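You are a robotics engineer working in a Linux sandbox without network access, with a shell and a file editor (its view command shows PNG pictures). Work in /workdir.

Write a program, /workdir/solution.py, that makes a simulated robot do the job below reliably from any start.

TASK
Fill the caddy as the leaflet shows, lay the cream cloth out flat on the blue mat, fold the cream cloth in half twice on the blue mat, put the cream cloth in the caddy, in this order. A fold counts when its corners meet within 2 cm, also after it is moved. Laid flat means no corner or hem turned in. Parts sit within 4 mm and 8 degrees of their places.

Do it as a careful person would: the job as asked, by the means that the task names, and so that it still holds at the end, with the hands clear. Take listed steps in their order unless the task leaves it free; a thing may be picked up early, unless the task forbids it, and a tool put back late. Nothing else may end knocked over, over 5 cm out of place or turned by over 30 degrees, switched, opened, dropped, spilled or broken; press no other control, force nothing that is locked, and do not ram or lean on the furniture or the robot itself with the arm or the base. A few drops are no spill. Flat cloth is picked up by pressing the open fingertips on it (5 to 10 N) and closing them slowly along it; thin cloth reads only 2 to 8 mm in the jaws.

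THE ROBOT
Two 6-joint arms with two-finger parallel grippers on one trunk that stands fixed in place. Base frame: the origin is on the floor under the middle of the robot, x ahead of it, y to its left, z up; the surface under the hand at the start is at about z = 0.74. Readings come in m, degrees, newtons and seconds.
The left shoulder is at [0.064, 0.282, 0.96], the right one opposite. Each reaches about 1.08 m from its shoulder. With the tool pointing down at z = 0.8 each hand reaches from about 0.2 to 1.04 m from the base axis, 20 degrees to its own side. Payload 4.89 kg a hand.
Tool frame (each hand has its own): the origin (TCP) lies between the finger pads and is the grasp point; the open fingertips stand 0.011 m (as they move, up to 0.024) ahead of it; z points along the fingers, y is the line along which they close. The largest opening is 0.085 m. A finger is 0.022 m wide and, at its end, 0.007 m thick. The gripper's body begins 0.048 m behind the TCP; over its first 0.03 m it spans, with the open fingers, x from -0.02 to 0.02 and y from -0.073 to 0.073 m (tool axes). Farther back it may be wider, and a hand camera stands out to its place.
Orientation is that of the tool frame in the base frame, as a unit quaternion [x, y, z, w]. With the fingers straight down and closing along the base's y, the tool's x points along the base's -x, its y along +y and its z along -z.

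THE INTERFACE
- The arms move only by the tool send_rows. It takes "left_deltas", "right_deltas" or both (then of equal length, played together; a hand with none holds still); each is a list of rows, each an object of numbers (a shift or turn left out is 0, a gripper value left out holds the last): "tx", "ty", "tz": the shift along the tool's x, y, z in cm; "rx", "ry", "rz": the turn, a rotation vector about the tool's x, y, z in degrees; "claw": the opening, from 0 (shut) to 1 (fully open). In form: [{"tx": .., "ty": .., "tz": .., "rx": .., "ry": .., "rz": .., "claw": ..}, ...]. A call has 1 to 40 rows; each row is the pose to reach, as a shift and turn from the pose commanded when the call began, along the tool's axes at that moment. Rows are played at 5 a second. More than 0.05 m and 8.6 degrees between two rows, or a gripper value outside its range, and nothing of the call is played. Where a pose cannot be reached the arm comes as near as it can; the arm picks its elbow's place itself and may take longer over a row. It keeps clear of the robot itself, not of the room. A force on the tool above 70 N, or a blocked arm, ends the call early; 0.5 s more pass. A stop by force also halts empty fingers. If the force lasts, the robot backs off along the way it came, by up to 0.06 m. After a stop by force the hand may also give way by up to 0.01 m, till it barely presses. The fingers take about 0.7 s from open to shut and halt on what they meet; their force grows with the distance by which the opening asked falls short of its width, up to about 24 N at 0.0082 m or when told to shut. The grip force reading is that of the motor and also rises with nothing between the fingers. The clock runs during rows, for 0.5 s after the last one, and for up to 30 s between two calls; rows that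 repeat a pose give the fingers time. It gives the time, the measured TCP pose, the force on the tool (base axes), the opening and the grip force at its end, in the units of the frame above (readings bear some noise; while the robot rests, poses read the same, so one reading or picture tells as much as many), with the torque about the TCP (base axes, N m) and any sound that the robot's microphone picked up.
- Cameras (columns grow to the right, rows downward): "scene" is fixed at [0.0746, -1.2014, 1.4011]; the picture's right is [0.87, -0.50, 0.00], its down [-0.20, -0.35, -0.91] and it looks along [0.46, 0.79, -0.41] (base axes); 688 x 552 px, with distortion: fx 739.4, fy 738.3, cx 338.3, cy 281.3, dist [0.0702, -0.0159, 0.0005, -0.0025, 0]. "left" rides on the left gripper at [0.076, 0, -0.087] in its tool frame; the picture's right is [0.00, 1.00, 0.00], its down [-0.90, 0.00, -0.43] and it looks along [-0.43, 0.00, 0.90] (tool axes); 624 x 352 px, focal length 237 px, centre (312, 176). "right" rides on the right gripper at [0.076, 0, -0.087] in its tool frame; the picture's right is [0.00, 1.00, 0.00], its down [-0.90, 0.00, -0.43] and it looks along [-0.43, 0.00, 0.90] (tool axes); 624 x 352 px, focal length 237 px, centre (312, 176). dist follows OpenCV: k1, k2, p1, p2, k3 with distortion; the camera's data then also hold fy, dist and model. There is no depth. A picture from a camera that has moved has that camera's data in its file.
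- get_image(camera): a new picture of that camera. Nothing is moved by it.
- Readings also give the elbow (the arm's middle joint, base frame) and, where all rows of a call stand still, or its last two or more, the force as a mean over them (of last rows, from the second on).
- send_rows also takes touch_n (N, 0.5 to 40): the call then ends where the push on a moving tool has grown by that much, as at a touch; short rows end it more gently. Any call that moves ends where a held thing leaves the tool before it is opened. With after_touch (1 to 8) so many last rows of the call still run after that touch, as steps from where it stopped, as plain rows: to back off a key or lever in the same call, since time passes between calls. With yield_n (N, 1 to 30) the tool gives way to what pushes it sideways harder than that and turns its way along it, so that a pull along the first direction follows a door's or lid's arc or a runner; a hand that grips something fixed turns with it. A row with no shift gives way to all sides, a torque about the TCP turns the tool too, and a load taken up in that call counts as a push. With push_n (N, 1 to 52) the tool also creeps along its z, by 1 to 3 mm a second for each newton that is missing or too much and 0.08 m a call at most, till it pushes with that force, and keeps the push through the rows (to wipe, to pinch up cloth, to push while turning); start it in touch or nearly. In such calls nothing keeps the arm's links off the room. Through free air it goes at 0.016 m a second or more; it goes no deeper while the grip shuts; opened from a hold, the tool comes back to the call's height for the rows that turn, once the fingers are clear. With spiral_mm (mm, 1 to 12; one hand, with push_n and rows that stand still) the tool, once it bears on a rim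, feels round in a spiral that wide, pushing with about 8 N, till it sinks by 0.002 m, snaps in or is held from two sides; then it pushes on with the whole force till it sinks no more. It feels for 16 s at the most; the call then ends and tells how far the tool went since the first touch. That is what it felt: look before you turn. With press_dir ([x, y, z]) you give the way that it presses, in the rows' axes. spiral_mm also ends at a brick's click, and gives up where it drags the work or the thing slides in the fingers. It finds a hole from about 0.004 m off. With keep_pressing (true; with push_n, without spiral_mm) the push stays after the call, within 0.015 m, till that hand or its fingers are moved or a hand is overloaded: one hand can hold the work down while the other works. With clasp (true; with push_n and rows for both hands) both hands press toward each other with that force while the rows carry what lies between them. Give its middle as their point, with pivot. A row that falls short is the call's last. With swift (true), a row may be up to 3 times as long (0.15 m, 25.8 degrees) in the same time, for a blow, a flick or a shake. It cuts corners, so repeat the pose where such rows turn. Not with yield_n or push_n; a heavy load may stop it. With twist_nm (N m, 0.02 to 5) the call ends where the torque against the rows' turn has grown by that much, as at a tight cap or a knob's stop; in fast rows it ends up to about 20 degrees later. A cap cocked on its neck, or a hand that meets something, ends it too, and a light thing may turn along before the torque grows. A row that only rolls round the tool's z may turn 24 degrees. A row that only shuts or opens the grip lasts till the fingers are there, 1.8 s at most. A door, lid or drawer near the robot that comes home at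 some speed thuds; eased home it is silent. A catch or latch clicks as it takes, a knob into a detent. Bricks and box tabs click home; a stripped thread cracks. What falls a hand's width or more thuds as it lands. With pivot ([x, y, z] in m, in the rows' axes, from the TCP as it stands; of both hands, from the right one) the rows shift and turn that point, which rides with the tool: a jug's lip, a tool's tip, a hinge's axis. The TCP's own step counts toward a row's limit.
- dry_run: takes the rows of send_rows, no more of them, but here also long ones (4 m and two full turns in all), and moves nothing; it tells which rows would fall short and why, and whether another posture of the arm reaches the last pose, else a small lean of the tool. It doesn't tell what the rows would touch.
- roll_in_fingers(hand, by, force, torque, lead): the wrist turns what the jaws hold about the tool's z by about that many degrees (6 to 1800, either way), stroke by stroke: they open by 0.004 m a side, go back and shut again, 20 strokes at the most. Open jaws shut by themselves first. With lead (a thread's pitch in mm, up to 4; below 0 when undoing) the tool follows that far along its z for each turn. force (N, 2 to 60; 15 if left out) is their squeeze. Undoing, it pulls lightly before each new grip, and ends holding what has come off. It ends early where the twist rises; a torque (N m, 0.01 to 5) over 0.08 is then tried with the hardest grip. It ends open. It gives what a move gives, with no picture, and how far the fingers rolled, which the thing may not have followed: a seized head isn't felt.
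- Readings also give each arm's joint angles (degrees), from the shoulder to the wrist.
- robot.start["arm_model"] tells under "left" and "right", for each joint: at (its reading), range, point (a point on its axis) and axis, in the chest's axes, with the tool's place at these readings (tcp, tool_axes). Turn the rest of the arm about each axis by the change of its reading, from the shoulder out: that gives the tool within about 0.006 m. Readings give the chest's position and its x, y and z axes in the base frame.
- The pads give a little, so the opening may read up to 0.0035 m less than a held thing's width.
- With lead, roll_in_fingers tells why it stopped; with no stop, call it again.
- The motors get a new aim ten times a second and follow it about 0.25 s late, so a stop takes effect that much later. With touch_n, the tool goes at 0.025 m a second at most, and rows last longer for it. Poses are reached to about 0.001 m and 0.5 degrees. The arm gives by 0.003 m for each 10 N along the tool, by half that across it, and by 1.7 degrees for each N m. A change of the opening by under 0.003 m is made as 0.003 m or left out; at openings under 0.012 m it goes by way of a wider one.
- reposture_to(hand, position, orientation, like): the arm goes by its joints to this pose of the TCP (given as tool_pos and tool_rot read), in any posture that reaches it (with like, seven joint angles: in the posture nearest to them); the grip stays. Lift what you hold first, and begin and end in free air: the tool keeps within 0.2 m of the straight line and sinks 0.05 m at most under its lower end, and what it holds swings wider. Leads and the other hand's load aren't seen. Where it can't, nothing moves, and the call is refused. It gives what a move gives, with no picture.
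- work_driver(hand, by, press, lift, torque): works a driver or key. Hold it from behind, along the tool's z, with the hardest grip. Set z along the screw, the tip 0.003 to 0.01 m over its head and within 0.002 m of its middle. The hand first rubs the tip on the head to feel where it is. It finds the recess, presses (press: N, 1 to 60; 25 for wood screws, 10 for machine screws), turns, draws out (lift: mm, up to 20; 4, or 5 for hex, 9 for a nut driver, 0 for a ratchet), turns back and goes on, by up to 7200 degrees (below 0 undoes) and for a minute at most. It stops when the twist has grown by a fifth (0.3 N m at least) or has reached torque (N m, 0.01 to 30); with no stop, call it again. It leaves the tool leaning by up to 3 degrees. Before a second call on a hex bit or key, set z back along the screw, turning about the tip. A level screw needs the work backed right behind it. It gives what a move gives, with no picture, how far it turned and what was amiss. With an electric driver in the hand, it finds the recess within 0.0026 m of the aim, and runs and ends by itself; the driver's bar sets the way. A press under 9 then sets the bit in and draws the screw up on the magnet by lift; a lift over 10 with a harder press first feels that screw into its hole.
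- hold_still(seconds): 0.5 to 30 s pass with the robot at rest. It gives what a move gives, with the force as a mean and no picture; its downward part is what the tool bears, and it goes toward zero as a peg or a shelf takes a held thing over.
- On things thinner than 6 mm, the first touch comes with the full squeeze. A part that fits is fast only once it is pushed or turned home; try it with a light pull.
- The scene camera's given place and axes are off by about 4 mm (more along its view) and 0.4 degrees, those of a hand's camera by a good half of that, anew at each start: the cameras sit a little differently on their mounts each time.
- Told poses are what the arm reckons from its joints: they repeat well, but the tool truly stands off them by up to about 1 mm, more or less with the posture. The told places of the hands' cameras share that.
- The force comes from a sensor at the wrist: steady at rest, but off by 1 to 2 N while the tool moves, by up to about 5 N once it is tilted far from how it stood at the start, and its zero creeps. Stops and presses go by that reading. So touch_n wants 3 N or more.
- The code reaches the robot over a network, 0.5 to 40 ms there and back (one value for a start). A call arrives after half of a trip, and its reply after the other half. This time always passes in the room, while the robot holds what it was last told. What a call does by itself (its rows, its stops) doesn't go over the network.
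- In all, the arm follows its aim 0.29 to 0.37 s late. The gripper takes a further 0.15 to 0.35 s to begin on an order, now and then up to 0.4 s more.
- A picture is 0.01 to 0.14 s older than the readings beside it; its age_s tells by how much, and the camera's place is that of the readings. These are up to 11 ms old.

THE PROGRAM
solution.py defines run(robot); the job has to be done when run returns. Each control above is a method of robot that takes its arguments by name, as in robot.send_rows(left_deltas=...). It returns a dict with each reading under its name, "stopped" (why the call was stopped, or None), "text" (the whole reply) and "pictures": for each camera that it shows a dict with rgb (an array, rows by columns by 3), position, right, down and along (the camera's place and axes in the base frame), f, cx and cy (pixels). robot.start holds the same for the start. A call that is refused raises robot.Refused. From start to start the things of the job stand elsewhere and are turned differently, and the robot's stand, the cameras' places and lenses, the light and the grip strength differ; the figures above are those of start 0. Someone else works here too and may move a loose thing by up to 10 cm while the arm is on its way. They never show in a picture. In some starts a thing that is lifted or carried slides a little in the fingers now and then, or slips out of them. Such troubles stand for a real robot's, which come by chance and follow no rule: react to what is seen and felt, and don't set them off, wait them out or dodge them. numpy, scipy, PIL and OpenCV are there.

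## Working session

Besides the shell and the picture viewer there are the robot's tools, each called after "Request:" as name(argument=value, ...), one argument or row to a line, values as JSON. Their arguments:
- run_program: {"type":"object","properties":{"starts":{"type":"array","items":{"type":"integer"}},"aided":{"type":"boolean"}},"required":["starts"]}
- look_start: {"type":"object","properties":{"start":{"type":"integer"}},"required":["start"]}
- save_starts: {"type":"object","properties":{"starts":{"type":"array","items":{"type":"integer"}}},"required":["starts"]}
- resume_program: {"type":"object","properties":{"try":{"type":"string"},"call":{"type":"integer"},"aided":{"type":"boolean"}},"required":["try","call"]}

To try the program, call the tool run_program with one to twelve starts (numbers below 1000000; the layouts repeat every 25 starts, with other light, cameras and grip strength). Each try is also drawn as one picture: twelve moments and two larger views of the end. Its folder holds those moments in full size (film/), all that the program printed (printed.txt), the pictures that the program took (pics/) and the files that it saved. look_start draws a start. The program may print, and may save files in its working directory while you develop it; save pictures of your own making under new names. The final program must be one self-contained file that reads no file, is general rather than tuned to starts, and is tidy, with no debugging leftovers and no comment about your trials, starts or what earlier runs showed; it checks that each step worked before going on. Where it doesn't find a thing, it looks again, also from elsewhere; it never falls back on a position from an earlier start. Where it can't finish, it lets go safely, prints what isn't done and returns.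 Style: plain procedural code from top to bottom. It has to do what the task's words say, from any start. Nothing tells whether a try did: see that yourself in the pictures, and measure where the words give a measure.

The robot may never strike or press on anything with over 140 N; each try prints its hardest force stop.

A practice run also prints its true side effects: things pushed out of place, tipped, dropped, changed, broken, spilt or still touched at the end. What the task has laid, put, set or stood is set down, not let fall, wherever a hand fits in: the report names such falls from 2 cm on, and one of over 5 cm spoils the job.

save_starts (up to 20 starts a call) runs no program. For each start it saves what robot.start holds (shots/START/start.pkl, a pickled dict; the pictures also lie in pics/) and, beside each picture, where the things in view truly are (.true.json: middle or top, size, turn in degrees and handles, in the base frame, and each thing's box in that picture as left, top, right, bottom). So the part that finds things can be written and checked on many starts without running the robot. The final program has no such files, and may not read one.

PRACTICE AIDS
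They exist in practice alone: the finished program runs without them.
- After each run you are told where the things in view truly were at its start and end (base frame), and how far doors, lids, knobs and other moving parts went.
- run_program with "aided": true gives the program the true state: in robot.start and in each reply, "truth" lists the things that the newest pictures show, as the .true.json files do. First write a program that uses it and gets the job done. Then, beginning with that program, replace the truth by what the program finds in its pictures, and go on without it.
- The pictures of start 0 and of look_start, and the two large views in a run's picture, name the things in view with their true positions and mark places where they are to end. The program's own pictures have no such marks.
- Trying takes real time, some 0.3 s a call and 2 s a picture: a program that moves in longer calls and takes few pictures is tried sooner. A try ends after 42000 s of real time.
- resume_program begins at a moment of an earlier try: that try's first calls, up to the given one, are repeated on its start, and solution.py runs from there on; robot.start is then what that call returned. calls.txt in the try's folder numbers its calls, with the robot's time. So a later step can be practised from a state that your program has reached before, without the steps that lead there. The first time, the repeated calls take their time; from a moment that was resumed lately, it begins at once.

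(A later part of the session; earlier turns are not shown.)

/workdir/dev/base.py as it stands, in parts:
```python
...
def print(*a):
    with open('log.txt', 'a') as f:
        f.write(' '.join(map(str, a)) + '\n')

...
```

Request:
run_program(
  starts=[300,301,302,303,304,305,306,307,308,309,310,311],
)

```text
start 300: the program ran to its end; ended at 462 s after 236 calls; force stops 0; side effects: none; picture: runs/104_start300/film.png
truly, at the start (base frame, m): blue starch bottle middle [0.763, 0.145, 0.803], turned -95.0 degrees; yellow stain stick middle [0.696, 0.335, 0.787], turned -57.0 degrees; round clothes brush middle [0.938, 0.297, 0.793], turned -40.0 degrees; green lint roll middle [0.872, 0.212, 0.79], turned 38.0 degrees; orange stopper middle [0.758, 0.225, 0.752], turned -1.0 degrees; cream cloth middle [0.574, 0.237, 0.74], its own corners [[0.449, 0.428, 0.741], [0.446, 0.09, 0.697], [0.691, 0.053, 0.745], [0.725, 0.392, 0.741]], 99% lying open; blue mat top [0.675, -0.105, 0.744], turned -90.0 degrees; caddy top [0.623, -0.475, 0.744], turned -90.0 degrees; caddy middle [0.66, -0.475, 0.772], turned -90.0 degrees
truly, at the end (base frame, m): blue starch bottle middle [0.768, -0.382, 0.808], turned -45.0 degrees; yellow stain stick middle [0.768, -0.44, 0.791], turned -12.0 degrees; round clothes brush middle [0.769, -0.501, 0.798], turned 6.0 degrees; green lint roll middle [0.771, -0.566, 0.795], turned 90.0 degrees; orange stopper middle [0.771, -0.566, 0.843], turned 45.0 degrees; cream cloth middle [0.623, -0.473, 0.749], its own corners [[0.606, -0.581, 0.746], [0.612, -0.575, 0.748], [0.609, -0.573, 0.746], [0.603, -0.571, 0.746]], 27% lying open; blue mat top [0.675, -0.105, 0.744], turned -90.0 degrees; caddy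 top [0.623, -0.475, 0.744], turned -90.0 degrees; caddy middle [0.66, -0.475, 0.772], turned -90.0 degrees
Done.

start 301: the program ran to its end; ended at 459 s after 233 calls; force stops 0; side effects: none; picture: runs/104_start301/film.png
truly, at the start (base frame, m): blue starch bottle middle [0.764, 0.367, 0.803], turned 92.0 degrees; yellow stain stick middle [0.902, 0.242, 0.786], turned 147.0 degrees; round clothes brush middle [0.96, 0.225, 0.793], turned -110.0 degrees; green lint roll middle [0.907, 0.462, 0.79], turned 139.0 degrees; orange stopper middle [0.849, 0.361, 0.752], turned -87.0 degrees; cream cloth middle [0.571, 0.369, 0.739], its own corners [[0.441, 0.545, 0.711], [0.441, 0.204, 0.714], [0.708, 0.199, 0.746], [0.704, 0.54, 0.741]], 99% lying open; blue mat top [0.675, -0.005, 0.744], turned -90.0 degrees; caddy top [0.623, -0.375, 0.744], turned -90.0 degrees; caddy middle [0.66, -0.375, 0.772], turned -90.0 degrees
truly, at the end (base frame, m): blue starch bottle middle [0.767, -0.282, 0.808], turned 136.0 degrees; yellow stain stick middle [0.768, -0.34, 0.791], turned -169.0 degrees; round clothes brush middle [0.768, -0.402, 0.798], turned -65.0 degrees; green lint roll middle [0.771, -0.466, 0.795], turned -175.0 degrees; orange stopper middle [0.771, -0.466, 0.843], turned -43.0 degrees; cream cloth middle [0.627, -0.372, 0.749], its own corners [[0.608, -0.478, 0.746], [0.617, -0.472, 0.748], [0.613, -0.472, 0.746], [0.603, -0.469, 0.746]], 27% lying open; blue mat top [0.675, -0.005, 0.744], turned -90.0 degrees; caddy top [0.623, -0.375, 0.744], turned -90.0 degrees; caddy middle [0.66, -0.375, 0.772], turned -90.0 degrees
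Done.

start 302: the program ran to its end; ended at 616 s after 320 calls; force stops 0; side effects: none; picture: runs/104_start302/film.png
truly, at the start (base frame, m): blue starch bottle middle [0.777, 0.313, 0.803], turned -34.0 degrees; yellow stain stick middle [0.881, 0.375, 0.786], turned 103.0 degrees; round clothes brush middle [0.865, 0.235, 0.793], turned -140.0 degrees; green lint roll middle [1.036, 0.256, 0.79], turned 7.0 degrees; orange stopper middle [0.704, 0.453, 0.752], turned 163.0 degrees; cream cloth middle [0.638, 0.274, 0.752], its own corners [[0.55, 0.393, 0.743], [0.557, 0.166, 0.741], [0.689, 0.156, 0.741], [0.715, 0.388, 0.741]], 41% lying open; blue mat top [0.725, -0.055, 0.744], turned -90.0 degrees; caddy top [0.673, -0.425, 0.744], turned -90.0 degrees
truly, at the end (base frame, m): blue starch bottle middle [0.818, -0.331, 0.808], turned 11.0 degrees; yellow stain stick middle [0.817, -0.39, 0.791], turned 149.0 degrees; round clothes brush middle [0.818, -0.452, 0.798], turned -95.0 degrees; green lint roll middle [0.821, -0.516, 0.795], turned 54.0 degrees; orange stopper middle [0.821, -0.516, 0.843], turned -152.0 degrees; cream cloth middle [0.675, -0.422, 0.749], its own corners [[0.656, -0.528, 0.747], [0.661, -0.522, 0.749], [0.66, -0.525, 0.746], [0.655, -0.519, 0.746]], 26% lying open; blue mat top [0.725, -0.055, 0.744], turned -90.0 degrees; caddy top [0.673, -0.425, 0.744], turned -90.0 degrees; caddy middle [0.71, -0.425, 0.772], turned -90.0 degrees
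Done.

start 303: the program ran to its end; ended at 557 s after 282 calls; force stops 0; side effects: none; picture: runs/104_start303/film.png
truly, at the start (base frame, m): blue starch bottle middle [0.954, 0.144, 0.803], turned -94.0 degrees; yellow stain stick middle [0.859, 0.247, 0.786], turned 133.0 degrees; round clothes brush middle [0.648, 0.442, 0.793], turned -176.0 degrees; green lint roll middle [0.838, 0.319, 0.79], turned -29.0 degrees; orange stopper middle [0.938, 0.276, 0.752], turned 30.0 degrees; cream cloth middle [0.638, 0.274, 0.752], its own corners [[0.55, 0.393, 0.743], [0.557, 0.166, 0.741], [0.689, 0.156, 0.741], [0.715, 0.388, 0.741]], 41% lying open; blue mat top [0.725, -0.055, 0.744], turned -90.0 degrees; caddy top [0.673, -0.425, 0.744], turned -90.0 degrees; caddy middle [0.71, -0.425, 0.772], turned -90.0 degrees
truly, at the end (base frame, m): blue starch bottle middle [0.818, -0.331, 0.808], turned -49.0 degrees; yellow stain stick middle [0.819, -0.39, 0.791], turned 178.0 degrees; round clothes brush middle [0.818, -0.452, 0.798], turned -131.0 degrees; green lint roll middle [0.821, -0.515, 0.795], turned 18.0 degrees; orange stopper middle [0.821, -0.515, 0.843], turned 76.0 degrees; cream cloth middle [0.677, -0.422, 0.749], its own corners [[0.652, -0.524, 0.75], [0.661, -0.519, 0.752], [0.652, -0.52, 0.748], [0.653, -0.52, 0.749]], 26% lying open; blue mat top [0.725, -0.055, 0.744], turned -90.0 degrees; caddy top [0.673, -0.425, 0.744], turned -90.0 degrees; caddy middle [0.71, -0.425, 0.772], turned -90.0 degrees
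Done.

start 304: the program ran to its end; ended at 467 s after 242 calls; force stops 0; side effects: none; picture: runs/104_start304/film.png
truly, at the start (base frame, m): blue starch bottle middle [0.716, 0.271, 0.803], turned 68.0 degrees; yellow stain stick middle [0.926, 0.381, 0.786], turned 6.0 degrees; round clothes brush middle [0.797, 0.227, 0.793], turned 91.0 degrees; green lint roll middle [0.858, 0.298, 0.79], turned -24.0 degrees; orange stopper middle [0.736, 0.377, 0.752], turned -155.0 degrees; cream cloth middle [0.567, 0.287, 0.739], its own corners [[0.445, 0.455, 0.701], [0.443, 0.12, 0.715], [0.709, 0.124, 0.745], [0.696, 0.457, 0.741]], 94% lying open; blue mat top [0.675, -0.055, 0.744], turned -90.0 degrees; caddy top [0.623, -0.425, 0.744], turned -90.0 degrees
truly, at the end (base frame, m): blue starch bottle middle [0.768, -0.331, 0.808], turned 113.0 degrees; yellow stain stick middle [0.768, -0.391, 0.791], turned 50.0 degrees; round clothes brush middle [0.768, -0.451, 0.798], turned 135.0 degrees; green lint roll middle [0.771, -0.516, 0.795], turned 18.0 degrees; orange stopper middle [0.772, -0.516, 0.843], turned -110.0 degrees; cream cloth middle [0.627, -0.423, 0.749], its own corners [[0.601, -0.526, 0.747], [0.609, -0.522, 0.749], [0.601, -0.523, 0.746], [0.598, -0.517, 0.747]], 27% lying open; blue mat top [0.675, -0.055, 0.744], turned -90.0 degrees; caddy top [0.623, -0.425, 0.744], turned -90.0 degrees; caddy middle [0.66, -0.425, 0.772], turned -90.0 degrees
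Done.

start 305: the program ran to its end; ended at 484 s after 246 calls; force stops 0; side effects: none; picture: runs/104_start305/film.png
truly, at the start (base frame, m): blue starch bottle middle [0.745, 0.168, 0.803], turned 101.0 degrees; yellow stain stick middle [0.758, 0.246, 0.786], turned 139.0 degrees; round clothes brush middle [0.694, 0.237, 0.793], turned -69.0 degrees; green lint roll middle [0.801, 0.325, 0.79], turned 36.0 degrees; orange stopper middle [0.671, 0.323, 0.752], turned -93.0 degrees; cream cloth middle [0.519, 0.226, 0.739], its own corners [[0.395, 0.396, 0.7], [0.393, 0.056, 0.717], [0.662, 0.062, 0.745], [0.645, 0.403, 0.741]], 96% lying open; blue mat top [0.625, -0.105, 0.744], turned -90.0 degrees; caddy top [0.573, -0.475, 0.744], turned -90.0 degrees; caddy middle [0.61, -0.475, 0.772], turned -90.0 degrees
truly, at the end (base frame, m): blue starch bottle middle [0.718, -0.381, 0.808], turned 146.0 degrees; yellow stain stick middle [0.718, -0.441, 0.791], turned -175.0 degrees; round clothes brush middle [0.718, -0.502, 0.798], turned -24.0 degrees; green lint roll middle [0.721, -0.566, 0.795], turned 84.0 degrees; orange stopper middle [0.721, -0.567, 0.843], turned -45.0 degrees; cream cloth middle [0.579, -0.471, 0.749], its own corners [[0.557, -0.579, 0.746], [0.565, -0.572, 0.748], [0.562, -0.57, 0.746], [0.55, -0.567, 0.746]], 27% lying open; blue mat top [0.625, -0.105, 0.744], turned -90.0 degrees; caddy top [0.573, -0.475, 0.744], turned -90.0 degrees; caddy middle [0.61, -0.475, 0.772], turned -90.0 degrees
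Trying again: the stopper is not in the fingers
Done.

start 306: the program ran to its end; ended at 499 s after 254 calls; force stops 0; side effects: none; picture: runs/104_start306/film.png
truly, at the start (base frame, m): blue starch bottle middle [1.03, 0.229, 0.803], turned 91.0 degrees; yellow stain stick middle [0.815, 0.38, 0.786], turned 153.0 degrees; round clothes brush middle [0.958, 0.242, 0.793], turned 84.0 degrees; green lint roll middle [0.954, 0.357, 0.79], turned 74.0 degrees; orange stopper middle [0.817, 0.234, 0.752], turned -113.0 degrees; cream cloth middle [0.666, 0.322, 0.739], its own corners [[0.543, 0.481, 0.688], [0.544, 0.143, 0.73], [0.818, 0.182, 0.742], [0.781, 0.501, 0.741]], 93% lying open; blue mat top [0.775, -0.055, 0.744], turned -90.0 degrees; caddy top [0.723, -0.425, 0.744], turned -90.0 degrees; caddy middle [0.76, -0.425, 0.772], turned -90.0 degrees
truly, at the end (base frame, m): blue starch bottle middle [0.868, -0.331, 0.808], turned 135.0 degrees; yellow stain stick middle [0.868, -0.39, 0.791], turned -161.0 degrees; round clothes brush middle [0.869, -0.452, 0.798], turned 130.0 degrees; green lint roll middle [0.871, -0.516, 0.795], turned 126.0 degrees; orange stopper middle [0.871, -0.515, 0.843], turned -69.0 degrees; cream cloth middle [0.728, -0.422, 0.749], its own corners [[0.706, -0.529, 0.747], [0.712, -0.525, 0.75], [0.711, -0.525, 0.746], [0.705, -0.518, 0.746]], 27% lying open; blue mat top [0.775, -0.055, 0.744], turned -90.0 degrees; caddy top [0.723, -0.425, 0.744], turned -90.0 degrees; caddy middle [0.76, -0.425, 0.772], turned -90.0 degrees
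Trying again: the cloth lay on the stopper
Done.

start 307: the program ran to its end; ended at 545 s after 286 calls; force stops 0; side effects: none; picture: runs/104_start307/film.png
truly, at the start (base frame, m): blue starch bottle middle [0.774, 0.258, 0.803], turned -73.0 degrees; yellow stain stick middle [0.764, 0.402, 0.786], turned -116.0 degrees; round clothes brush middle [0.853, 0.402, 0.793], turned 63.0 degrees; green lint roll middle [0.734, 0.169, 0.79], turned -22.0 degrees; orange stopper middle [0.87, 0.218, 0.752], turned -172.0 degrees; cream cloth middle [0.564, 0.284, 0.738], its own corners [[0.443, 0.468, 0.712], [0.446, 0.127, 0.695], [0.69, 0.106, 0.741], [0.705, 0.447, 0.741]], 95% lying open; blue mat top [0.675, -0.105, 0.744], turned -90.0 degrees; caddy top [0.623, -0.475, 0.744], turned -90.0 degrees
truly, at the end (base frame, m): blue starch bottle middle [0.768, -0.382, 0.808], turned -12.0 degrees; yellow stain stick middle [0.767, -0.44, 0.791], turned -72.0 degrees; round clothes brush middle [0.768, -0.502, 0.798], turned 107.0 degrees; green lint roll middle [0.771, -0.566, 0.795], turned 18.0 degrees; orange stopper middle [0.77, -0.566, 0.843], turned -128.0 degrees; cream cloth middle [0.63, -0.471, 0.749], its own corners [[0.609, -0.577, 0.746], [0.617, -0.573, 0.747], [0.61, -0.567, 0.746], [0.605, -0.568, 0.746]], 26% lying open; blue mat top [0.675, -0.105, 0.744], turned -90.0 degrees; caddy top [0.623, -0.475, 0.744], turned -90.0 degrees; caddy middle [0.66, -0.475, 0.772], turned -90.0 degrees
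Trying again: stopped in row 5 (left hand): the held thing left the tool; the commanded pose is now the measured one
Trying again: stopped in row 9 (right hand): the held thing left the tool; the commanded pose is now the measured one
Done.

start 308: the program ran to its end; ended at 481 s after 243 calls; force stops 0; side effects: none; picture: runs/104_start308/film.png
truly, at the start (base frame, m): blue starch bottle middle [0.69, 0.08, 0.803], turned 168.0 degrees; yellow stain stick middle [0.706, 0.294, 0.786], turned 30.0 degrees; round clothes brush middle [0.642, 0.35, 0.794], turned -88.0 degrees; green lint roll middle [0.854, 0.265, 0.79], turned 151.0 degrees; orange stopper middle [0.759, 0.211, 0.752], turned -45.0 degrees; cream cloth middle [0.52, 0.176, 0.739], its own corners [[0.393, 0.337, 0.694], [0.394, -0.002, 0.732], [0.672, 0.019, 0.745], [0.637, 0.354, 0.74]], 98% lying open; blue mat top [0.625, -0.155, 0.744], turned -90.0 degrees; caddy top [0.573, -0.525, 0.744], turned -90.0 degrees; caddy middle [0.61, -0.525, 0.772], turned -90.0 degrees; leaflet middle [0.953, -0.189, 0.873], turned -94.0 degrees
truly, at the end (base frame, m): blue starch bottle middle [0.718, -0.431, 0.808], turned -147.0 degrees; yellow stain stick middle [0.719, -0.491, 0.791], turned 74.0 degrees; round clothes brush middle [0.718, -0.552, 0.798], turned -43.0 degrees; green lint roll middle [0.721, -0.616, 0.795], turned -161.0 degrees; orange stopper middle [0.721, -0.617, 0.843], turned 12.0 degrees; cream cloth middle [0.579, -0.522, 0.749], its own corners [[0.557, -0.626, 0.747], [0.566, -0.622, 0.749], [0.559, -0.623, 0.746], [0.554, -0.62, 0.746]], 27% lying open; blue mat top [0.625, -0.155, 0.744], turned -90.0 degrees; caddy top [0.573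, -0.525, 0.744], turned -90.0 degrees; caddy middle [0.61, -0.525, 0.772], turned -90.0 degrees
Trying again: the stopper is not in the fingers
Done.

start 309: the program ran to its end; ended at 486 s after 245 calls; force stops 0; side effects: none; picture: runs/104_start309/film.png
truly, at the start (base frame, m): blue starch bottle middle [0.924, 0.105, 0.803], turned -161.0 degrees; yellow stain stick middle [0.784, 0.079, 0.786], turned 73.0 degrees; round clothes brush middle [0.828, 0.22, 0.793], turned -81.0 degrees; green lint roll middle [0.817, 0.144, 0.79], turned 40.0 degrees; orange stopper middle [0.915, 0.241, 0.752], turned -5.0 degrees; cream cloth middle [0.639, 0.214, 0.74], its own corners [[0.511, 0.404, 0.741], [0.489, 0.065, 0.719], [0.758, 0.03, 0.745], [0.791, 0.37, 0.741]], 100% lying open; blue mat top [0.725, -0.155, 0.744], turned -90.0 degrees; caddy top [0.673, -0.525, 0.744], turned -90.0 degrees; caddy middle [0.71, -0.525, 0.772], turned -90.0 degrees
truly, at the end (base frame, m): blue starch bottle middle [0.818, -0.431, 0.808], turned -116.0 degrees; yellow stain stick middle [0.818, -0.491, 0.791], turned 118.0 degrees; round clothes brush middle [0.818, -0.552, 0.798], turned -35.0 degrees; green lint roll middle [0.822, -0.616, 0.795], turned 90.0 degrees; orange stopper middle [0.821, -0.616, 0.843], turned 42.0 degrees; cream cloth middle [0.68, -0.522, 0.749], its own corners [[0.656, -0.627, 0.747], [0.663, -0.623, 0.749], [0.658, -0.622, 0.746], [0.657, -0.617, 0.747]], 26% lying open; blue mat top [0.725, -0.155, 0.744], turned -90.0 degrees; caddy top [0.673, -0.525, 0.744], turned -90.0 degrees; caddy middle [0.71, -0.525, 0.772], turned -90.0 degrees
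Trying again: the stopper is not in the fingers
Done.

start 310: the program ran to its end; ended at 468 s after 239 calls; force stops 0; side effects: none; picture: runs/104_start310/film.png
truly, at the start (base frame, m): blue starch bottle middle [0.935, 0.313, 0.803], turned -83.0 degrees; yellow stain stick middle [0.968, 0.056, 0.786], turned -118.0 degrees; round clothes brush middle [0.963, 0.159, 0.793], turned -173.0 degrees; green lint roll middle [0.853, 0.287, 0.79], turned 57.0 degrees; orange stopper middle [0.831, 0.208, 0.752], turned -70.0 degrees; cream cloth middle [0.591, 0.257, 0.741], its own corners [[0.437, 0.417, 0.719], [0.464, 0.078, 0.741], [0.745, 0.101, 0.746], [0.709, 0.44, 0.741]], 100% lying open; blue mat top [0.675, -0.105, 0.744], turned -90.0 degrees; caddy top [0.623, -0.475, 0.744], turned -90.0 degrees
truly, at the end (base frame, m): blue starch bottle middle [0.768, -0.382, 0.808], turned -38.0 degrees; yellow stain stick middle [0.769, -0.44, 0.791], turned -72.0 degrees; round clothes brush middle [0.768, -0.502, 0.798], turned -128.0 degrees; green lint roll middle [0.771, -0.566, 0.795], turned 101.0 degrees; orange stopper middle [0.771, -0.567, 0.843], turned -26.0 degrees; cream cloth middle [0.63, -0.471, 0.749], its own corners [[0.61, -0.576, 0.748], [0.619, -0.57, 0.749], [0.611, -0.574, 0.746], [0.61, -0.571, 0.747]], 27% lying open; blue mat top [0.675, -0.105, 0.744], turned -90.0 degrees; caddy top [0.623, -0.475, 0.744], turned -90.0 degrees; caddy middle [0.66, -0.475, 0.772], turned -90.0 degrees; leaflet middle [1.0, -0.237, 0.873], turned -109.0 degrees
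Trying again: the fingers met something on the way to the stopper
Done.

start 311: the program ran to its end; ended at 475 s after 238 calls; force stops 0; side effects: none; picture: runs/104_start311/film.png
truly, at the start (base frame, m): blue starch bottle middle [0.768, 0.124, 0.803], turned 41.0 degrees; yellow stain stick middle [0.832, 0.078, 0.786], turned 136.0 degrees; round clothes brush middle [0.819, 0.288, 0.793], turned -156.0 degrees; green lint roll middle [0.745, 0.288, 0.79], turned -86.0 degrees; orange stopper middle [0.68, 0.193, 0.752], turned -84.0 degrees; cream cloth middle [0.526, 0.208, 0.74], its own corners [[0.397, 0.397, 0.737], [0.397, 0.06, 0.699], [0.646, 0.027, 0.745], [0.677, 0.364, 0.741]], 100% lying open; blue mat top [0.625, -0.155, 0.744], turned -90.0 degrees; caddy top [0.573, -0.525, 0.744], turned -90.0 degrees; caddy middle [0.61, -0.525, 0.772], turned -90.0 degrees; leaflet middle [0.983, -0.261, 0.873], turned -85.0 degrees
truly, at the end (base frame, m): blue starch bottle middle [0.718, -0.431, 0.808], turned 84.0 degrees; yellow stain stick middle [0.718, -0.491, 0.791], turned -179.0 degrees; round clothes brush middle [0.719, -0.552, 0.798], turned -111.0 degrees; green lint roll middle [0.721, -0.616, 0.795], turned -41.0 degrees; orange stopper middle [0.721, -0.617, 0.843], turned -39.0 degrees; cream cloth middle [0.578, -0.523, 0.749], its own corners [[0.561, -0.627, 0.747], [0.568, -0.624, 0.749], [0.561, -0.621, 0.746], [0.56, -0.62, 0.747]], 27% lying open; blue mat top [0.625, -0.155, 0.744], turned -90.0 degrees; caddy top [0.573, -0.525, 0.744], turned -90.0 degrees; caddy middle [0.61, -0.525, 0.772], turned -90.0 degrees
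Done.
```

```bash
cd /workdir; ls runs/104_start300 runs/104_start300/film | head -40; cat dev/t62.py; python3 - <<'E'
import numpy as np
from scipy.spatial.distance import pdist
C={300:[[0.606, -0.581, 0.746], [0.612, -0.575, 0.748], [0.609, -0.573, 0.746], [0.603, -0.571, 0.746]],
301:[[0.608, -0.478, 0.746], [0.617, -0.472, 0.748], [0.613, -0.472, 0.746], [0.603, -0.469, 0.746]],
302:[[0.656, -0.528, 0.747], [0.661, -0.522, 0.749], [0.66, -0.525, 0.746], [0.655, -0.519, 0.746]],
303:[[0.652, -0.524, 0.75], [0.661, -0.519, 0.752], [0.652, -0.52, 0.748], [0.653, -0.52, 0.749]],
304:[[0.601, -0.526, 0.747], [0.609, -0.522, 0.749], [0.601, -0.523, 0.746], [0.598, -0.517, 0.747]],
305:[[0.557, -0.579, 0.746], [0.565, -0.572, 0.748], [0.562, -0.57, 0.746], [0.55, -0.567, 0.746]],
306:[[0.706, -0.529, 0.747], [0.712, -0.525, 0.75], [0.711, -0.525, 0.746], [0.705, -0.518, 0.746]],
307:[[0.609, -0.577, 0.746], [0.617, -0.573, 0.747], [0.61, -0.567, 0.746], [0.605, -0.568, 0.746]],
308:[[0.557, -0.626, 0.747], [0.566, -0.622, 0.749], [0.559, -0.623, 0.746], [0.554, -0.62, 0.746]],
309:[[0.656, -0.627, 0.747], [0.663, -0.623, 0.749], [0.658, -0.622, 0.746], [0.657, -0.617, 0.747]],
310:[[0.61, -0.576, 0.748], [0.619, -0.57, 0.749], [0.611, -0.574, 0.746], [0.61, -0.571, 0.747]],
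311:[[0.561, -0.627, 0.747], [0.568, -0.624, 0.749], [0.561, -0.621, 0.746], [0.56, -0.62, 0.747]]}
print({k:round(pdist(v).max()*1000,1) for k,v in C.items()})
E
python3 dev/t62.py 4 104
```

```text
runs/104_start300:
calls.txt
film
film.png
pics
printed.txt
solution.py

runs/104_start300/film:
00_0s.png
01_26s.png
02_45s.png
03_71s.png
04_96s.png
05_126s.png
06_154s.png
07_193s.png
08_245s.png
09_314s.png
10_373s.png
11_462s.png
# t62.py cols run [starts]: bin pictures
exec(open('/workdir/dev/lib.py').read())
ims=[]; sc=1.4
ds=[f'/workdir/runs/{sys.argv[2]}_start{s}' for s in sys.argv[3:]] or sorted(glob.glob(f'/workdir/runs/{sys.argv[2]}_start*'),key=lambda d:int(d.split('start')[-1]))
for d in ds:
    f=sorted(glob.glob(f'{d}/pics/*_right.png'))[-1]
    p=load(f)
    c=p['position'][:2]+(0.03,0)
    pts=at(c,MAT_Z)+grid(np.arange(0.12,-0.11,-0.001/sc),np.arange(0.125,-0.125,-0.001/sc),[0.003])[:,:,0]
    im=sample(p['rgb'],project(p,pts))
    top=np.percentile(im,97); im=np.clip(im/top,0,1.1)**2*225
    ims.append(np.uint8(np.clip(im[...,::-1],0,255)).copy()); cv2.putText(ims[-1],os.path.basename(d),(5,15),0,.5,(0,255,0))
tile(ims,int(sys.argv[1]))
{300: np.float64(10.4), 301: np.float64(14.5), 302: np.float64(9.1), 303: np.float64(10.5), 304: np.float64(12.2), 305: np.float64(15.9), 306: np.float64(11.1), 307: np.float64(13.0), 308: np.float64(12.5), 309: np.float64(10.0), 310: np.float64(10.9), 311: np.float64(9.2)}
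```

View /workdir/view/a.png

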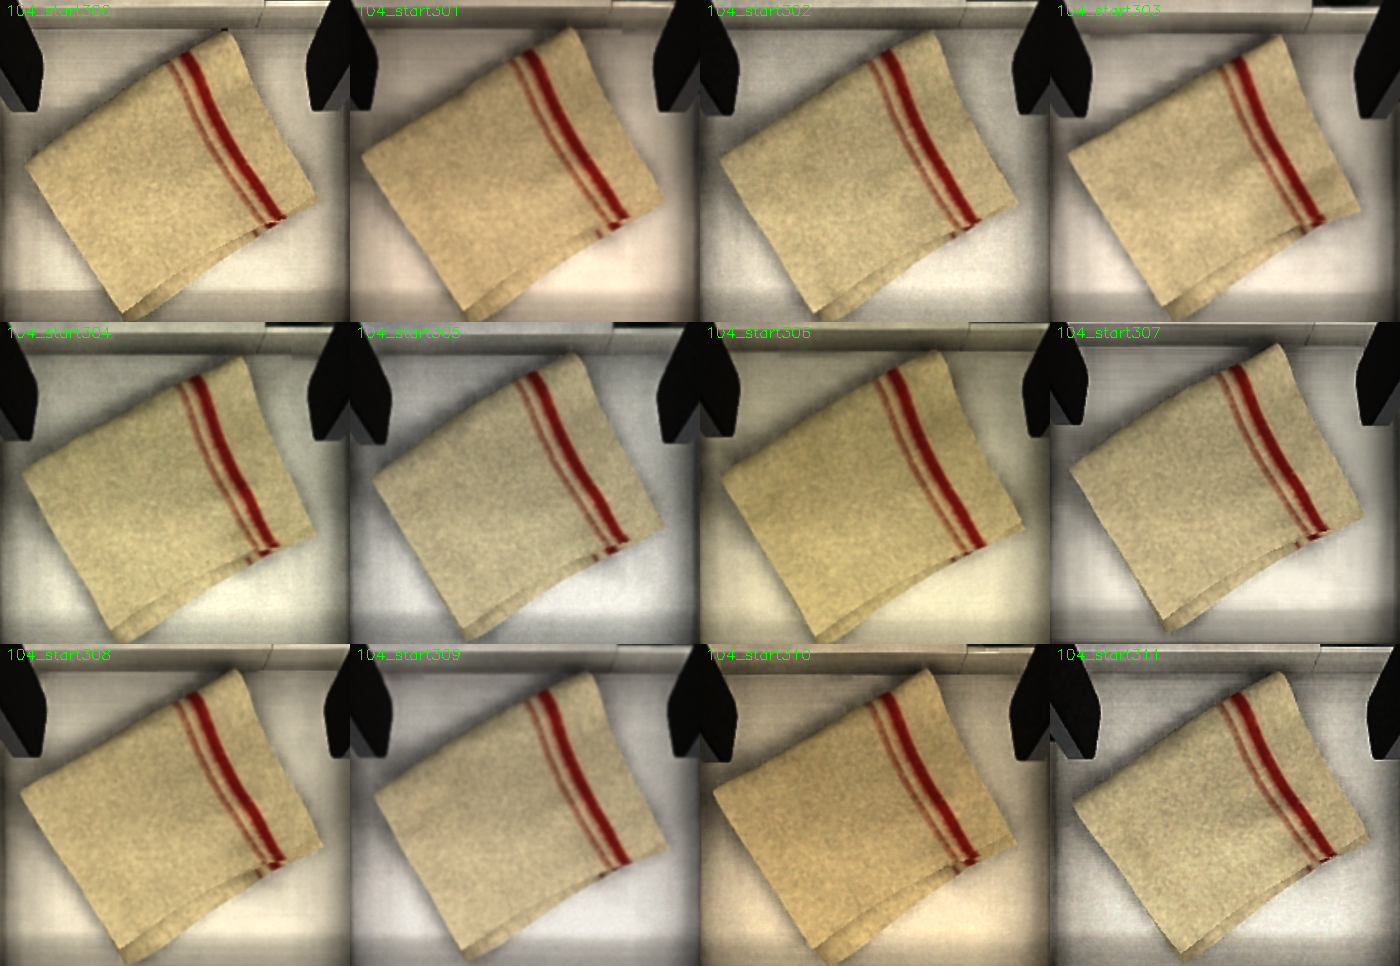

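```bash
cd /workdir; cat dev/lib.py | head -50; ls runs/104_start300/pics | tail -40; cat dev/t67.py
```

```text
import glob, json, sys, re, os
for _f in sorted(glob.glob('/workdir/src/[0-8]*.py')) + ['/workdir/dev/devlog.py']:
    exec(compile(open(_f).read(), _f, 'exec'))
np.set_printoptions(precision=4, suppress=True, linewidth=170)
def load(f, w=0.085, mount=np.zeros(6)):
    j = json.load(open(f.replace('.png', '.json')))
    j['rgb'] = cv2.imread(f)[..., ::-1].copy()
    p = prepared(j, w, mount); p['file'] = f
    return p
def draw(p, outline, place, rot, im=None, k=2, col=(0, 255, 0)):
    if im is None:
        im = cv2.resize((p['rgb'][..., ::-1] * (0.6 + 0.4 * p['clear'][..., None])).astype(np.uint8), None, fx=k, fy=k, interpolation=cv2.INTER_CUBIC)
    if outline is not None:
        for u in project(p, place + outline(p, place, rot).mean(1) @ rot.as_matrix().T):
            u = np.round((u + 0.5) * k - 0.5).astype(int)
            if 0 <= u[0] < im.shape[1] and 0 <= u[1] < im.shape[0]: im[u[1], u[0]] = col
    return im
def tile(ims, cols, out='/workdir/view/a.png'):
    h = max(i.shape[0] for i in ims); w = max(i.shape[1] for i in ims)
    T = np.zeros(((len(ims) + cols - 1) // cols * h, cols * w, 3), np.uint8)
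    for k, i in enumerate(ims): T[k // cols * h:k // cols * h + i.shape[0], k % cols * w:k % cols * w + i.shape[1]] = i
    cv2.imwrite(out, T)
import pickle
PN = {p.name: p for p in PARTS}
def undump(f):
    hand, raw, d = pickle.load(open(f, 'rb'))
    S.clear(); S.update(d); S['verbose'] = VERBOSE[0]
    if 'held' in S: S['held'] = (S['held'][0], PN[S['held'][1]], *S['held'][2:])
    return hand, prepared(raw, width(hand), S['mount'][hand])
VERBOSE = [False]
167_left.json
167_left.png
172_right.json
172_right.png
179_right.json
179_right.png
185_right.json
185_right.png
187_left.json
187_left.png
189_left.json
189_left.png
190_right.json
190_right.png
206_left.json
206_left.png
207_right.json
207_right.png
217_left.json
217_left.png
218_right.json
218_right.png
234_left.json
234_left.png
235_right.json
235_right.png
244_right.json
244_right.png
249_left.json
249_left.png
250_right.json
250_right.png
252_right.json
252_right.png
258_right.json
258_right.png
265_right.json
265_right.png
275_right.json
275_right.png
# t67.py RUN: accepted flat state (from see_cloth dumps) and the bin (stow dump)
exec(open('/workdir/dev/lib.py').read())
flats, bins = [], []
def norm(im, text):
    im = np.clip(im / np.percentile(im, 97), 0, 1.1) ** 2 * 225
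    im = np.uint8(np.clip(im[..., ::-1], 0, 255)).copy(); cv2.putText(im, text, (5, 15), 0, .5, (0, 255, 0)); return im
for d in sorted(glob.glob(f'/workdir/runs/{sys.argv[1]}_start*')):
    k = int(os.path.basename(sorted(glob.glob(d + '/d*second_fold.pkl'))[-1])[1:4])
    ps = [undump(glob.glob(f'{d}/d{n:03d}_*.pkl')[0])[1] for n in (k - 4, k - 3)]
    sc = 0.85
    pts = S['mat'] + grid(np.arange(0.15, -0.2, -0.001 / sc), np.arange(0.2, -0.2, -0.001 / sc), [0.001])[:, :, 0]
    im = [sample(p['rgb'], project(p, pts)) for p in ps]
    dist = [np.linalg.norm(pts - p['position'], axis=-1) + (sample(p['clear'], project(p, pts)) < .99) for p in ps]
    flats.append(norm(np.where((dist[0] < dist[1])[..., None], im[0], im[1]), d[-3:]))
    p = undump(sorted(glob.glob(d + '/d*stow.pkl'))[-1])[1]
    sc = 1.15
    pts = at(S['caddy'][0], MAT_Z) + grid(np.arange(0.1, -0.16, -0.001 / sc), np.arange(0.14, -0.14, -0.001 / sc), [0.003])[:, :, 0]
    bins.append(norm(sample(p['rgb'], project(p, pts)), d[-3:]))
tile(flats, 4, '/workdir/view/a.png'); tile(bins, 4, '/workdir/view/b.png')
```

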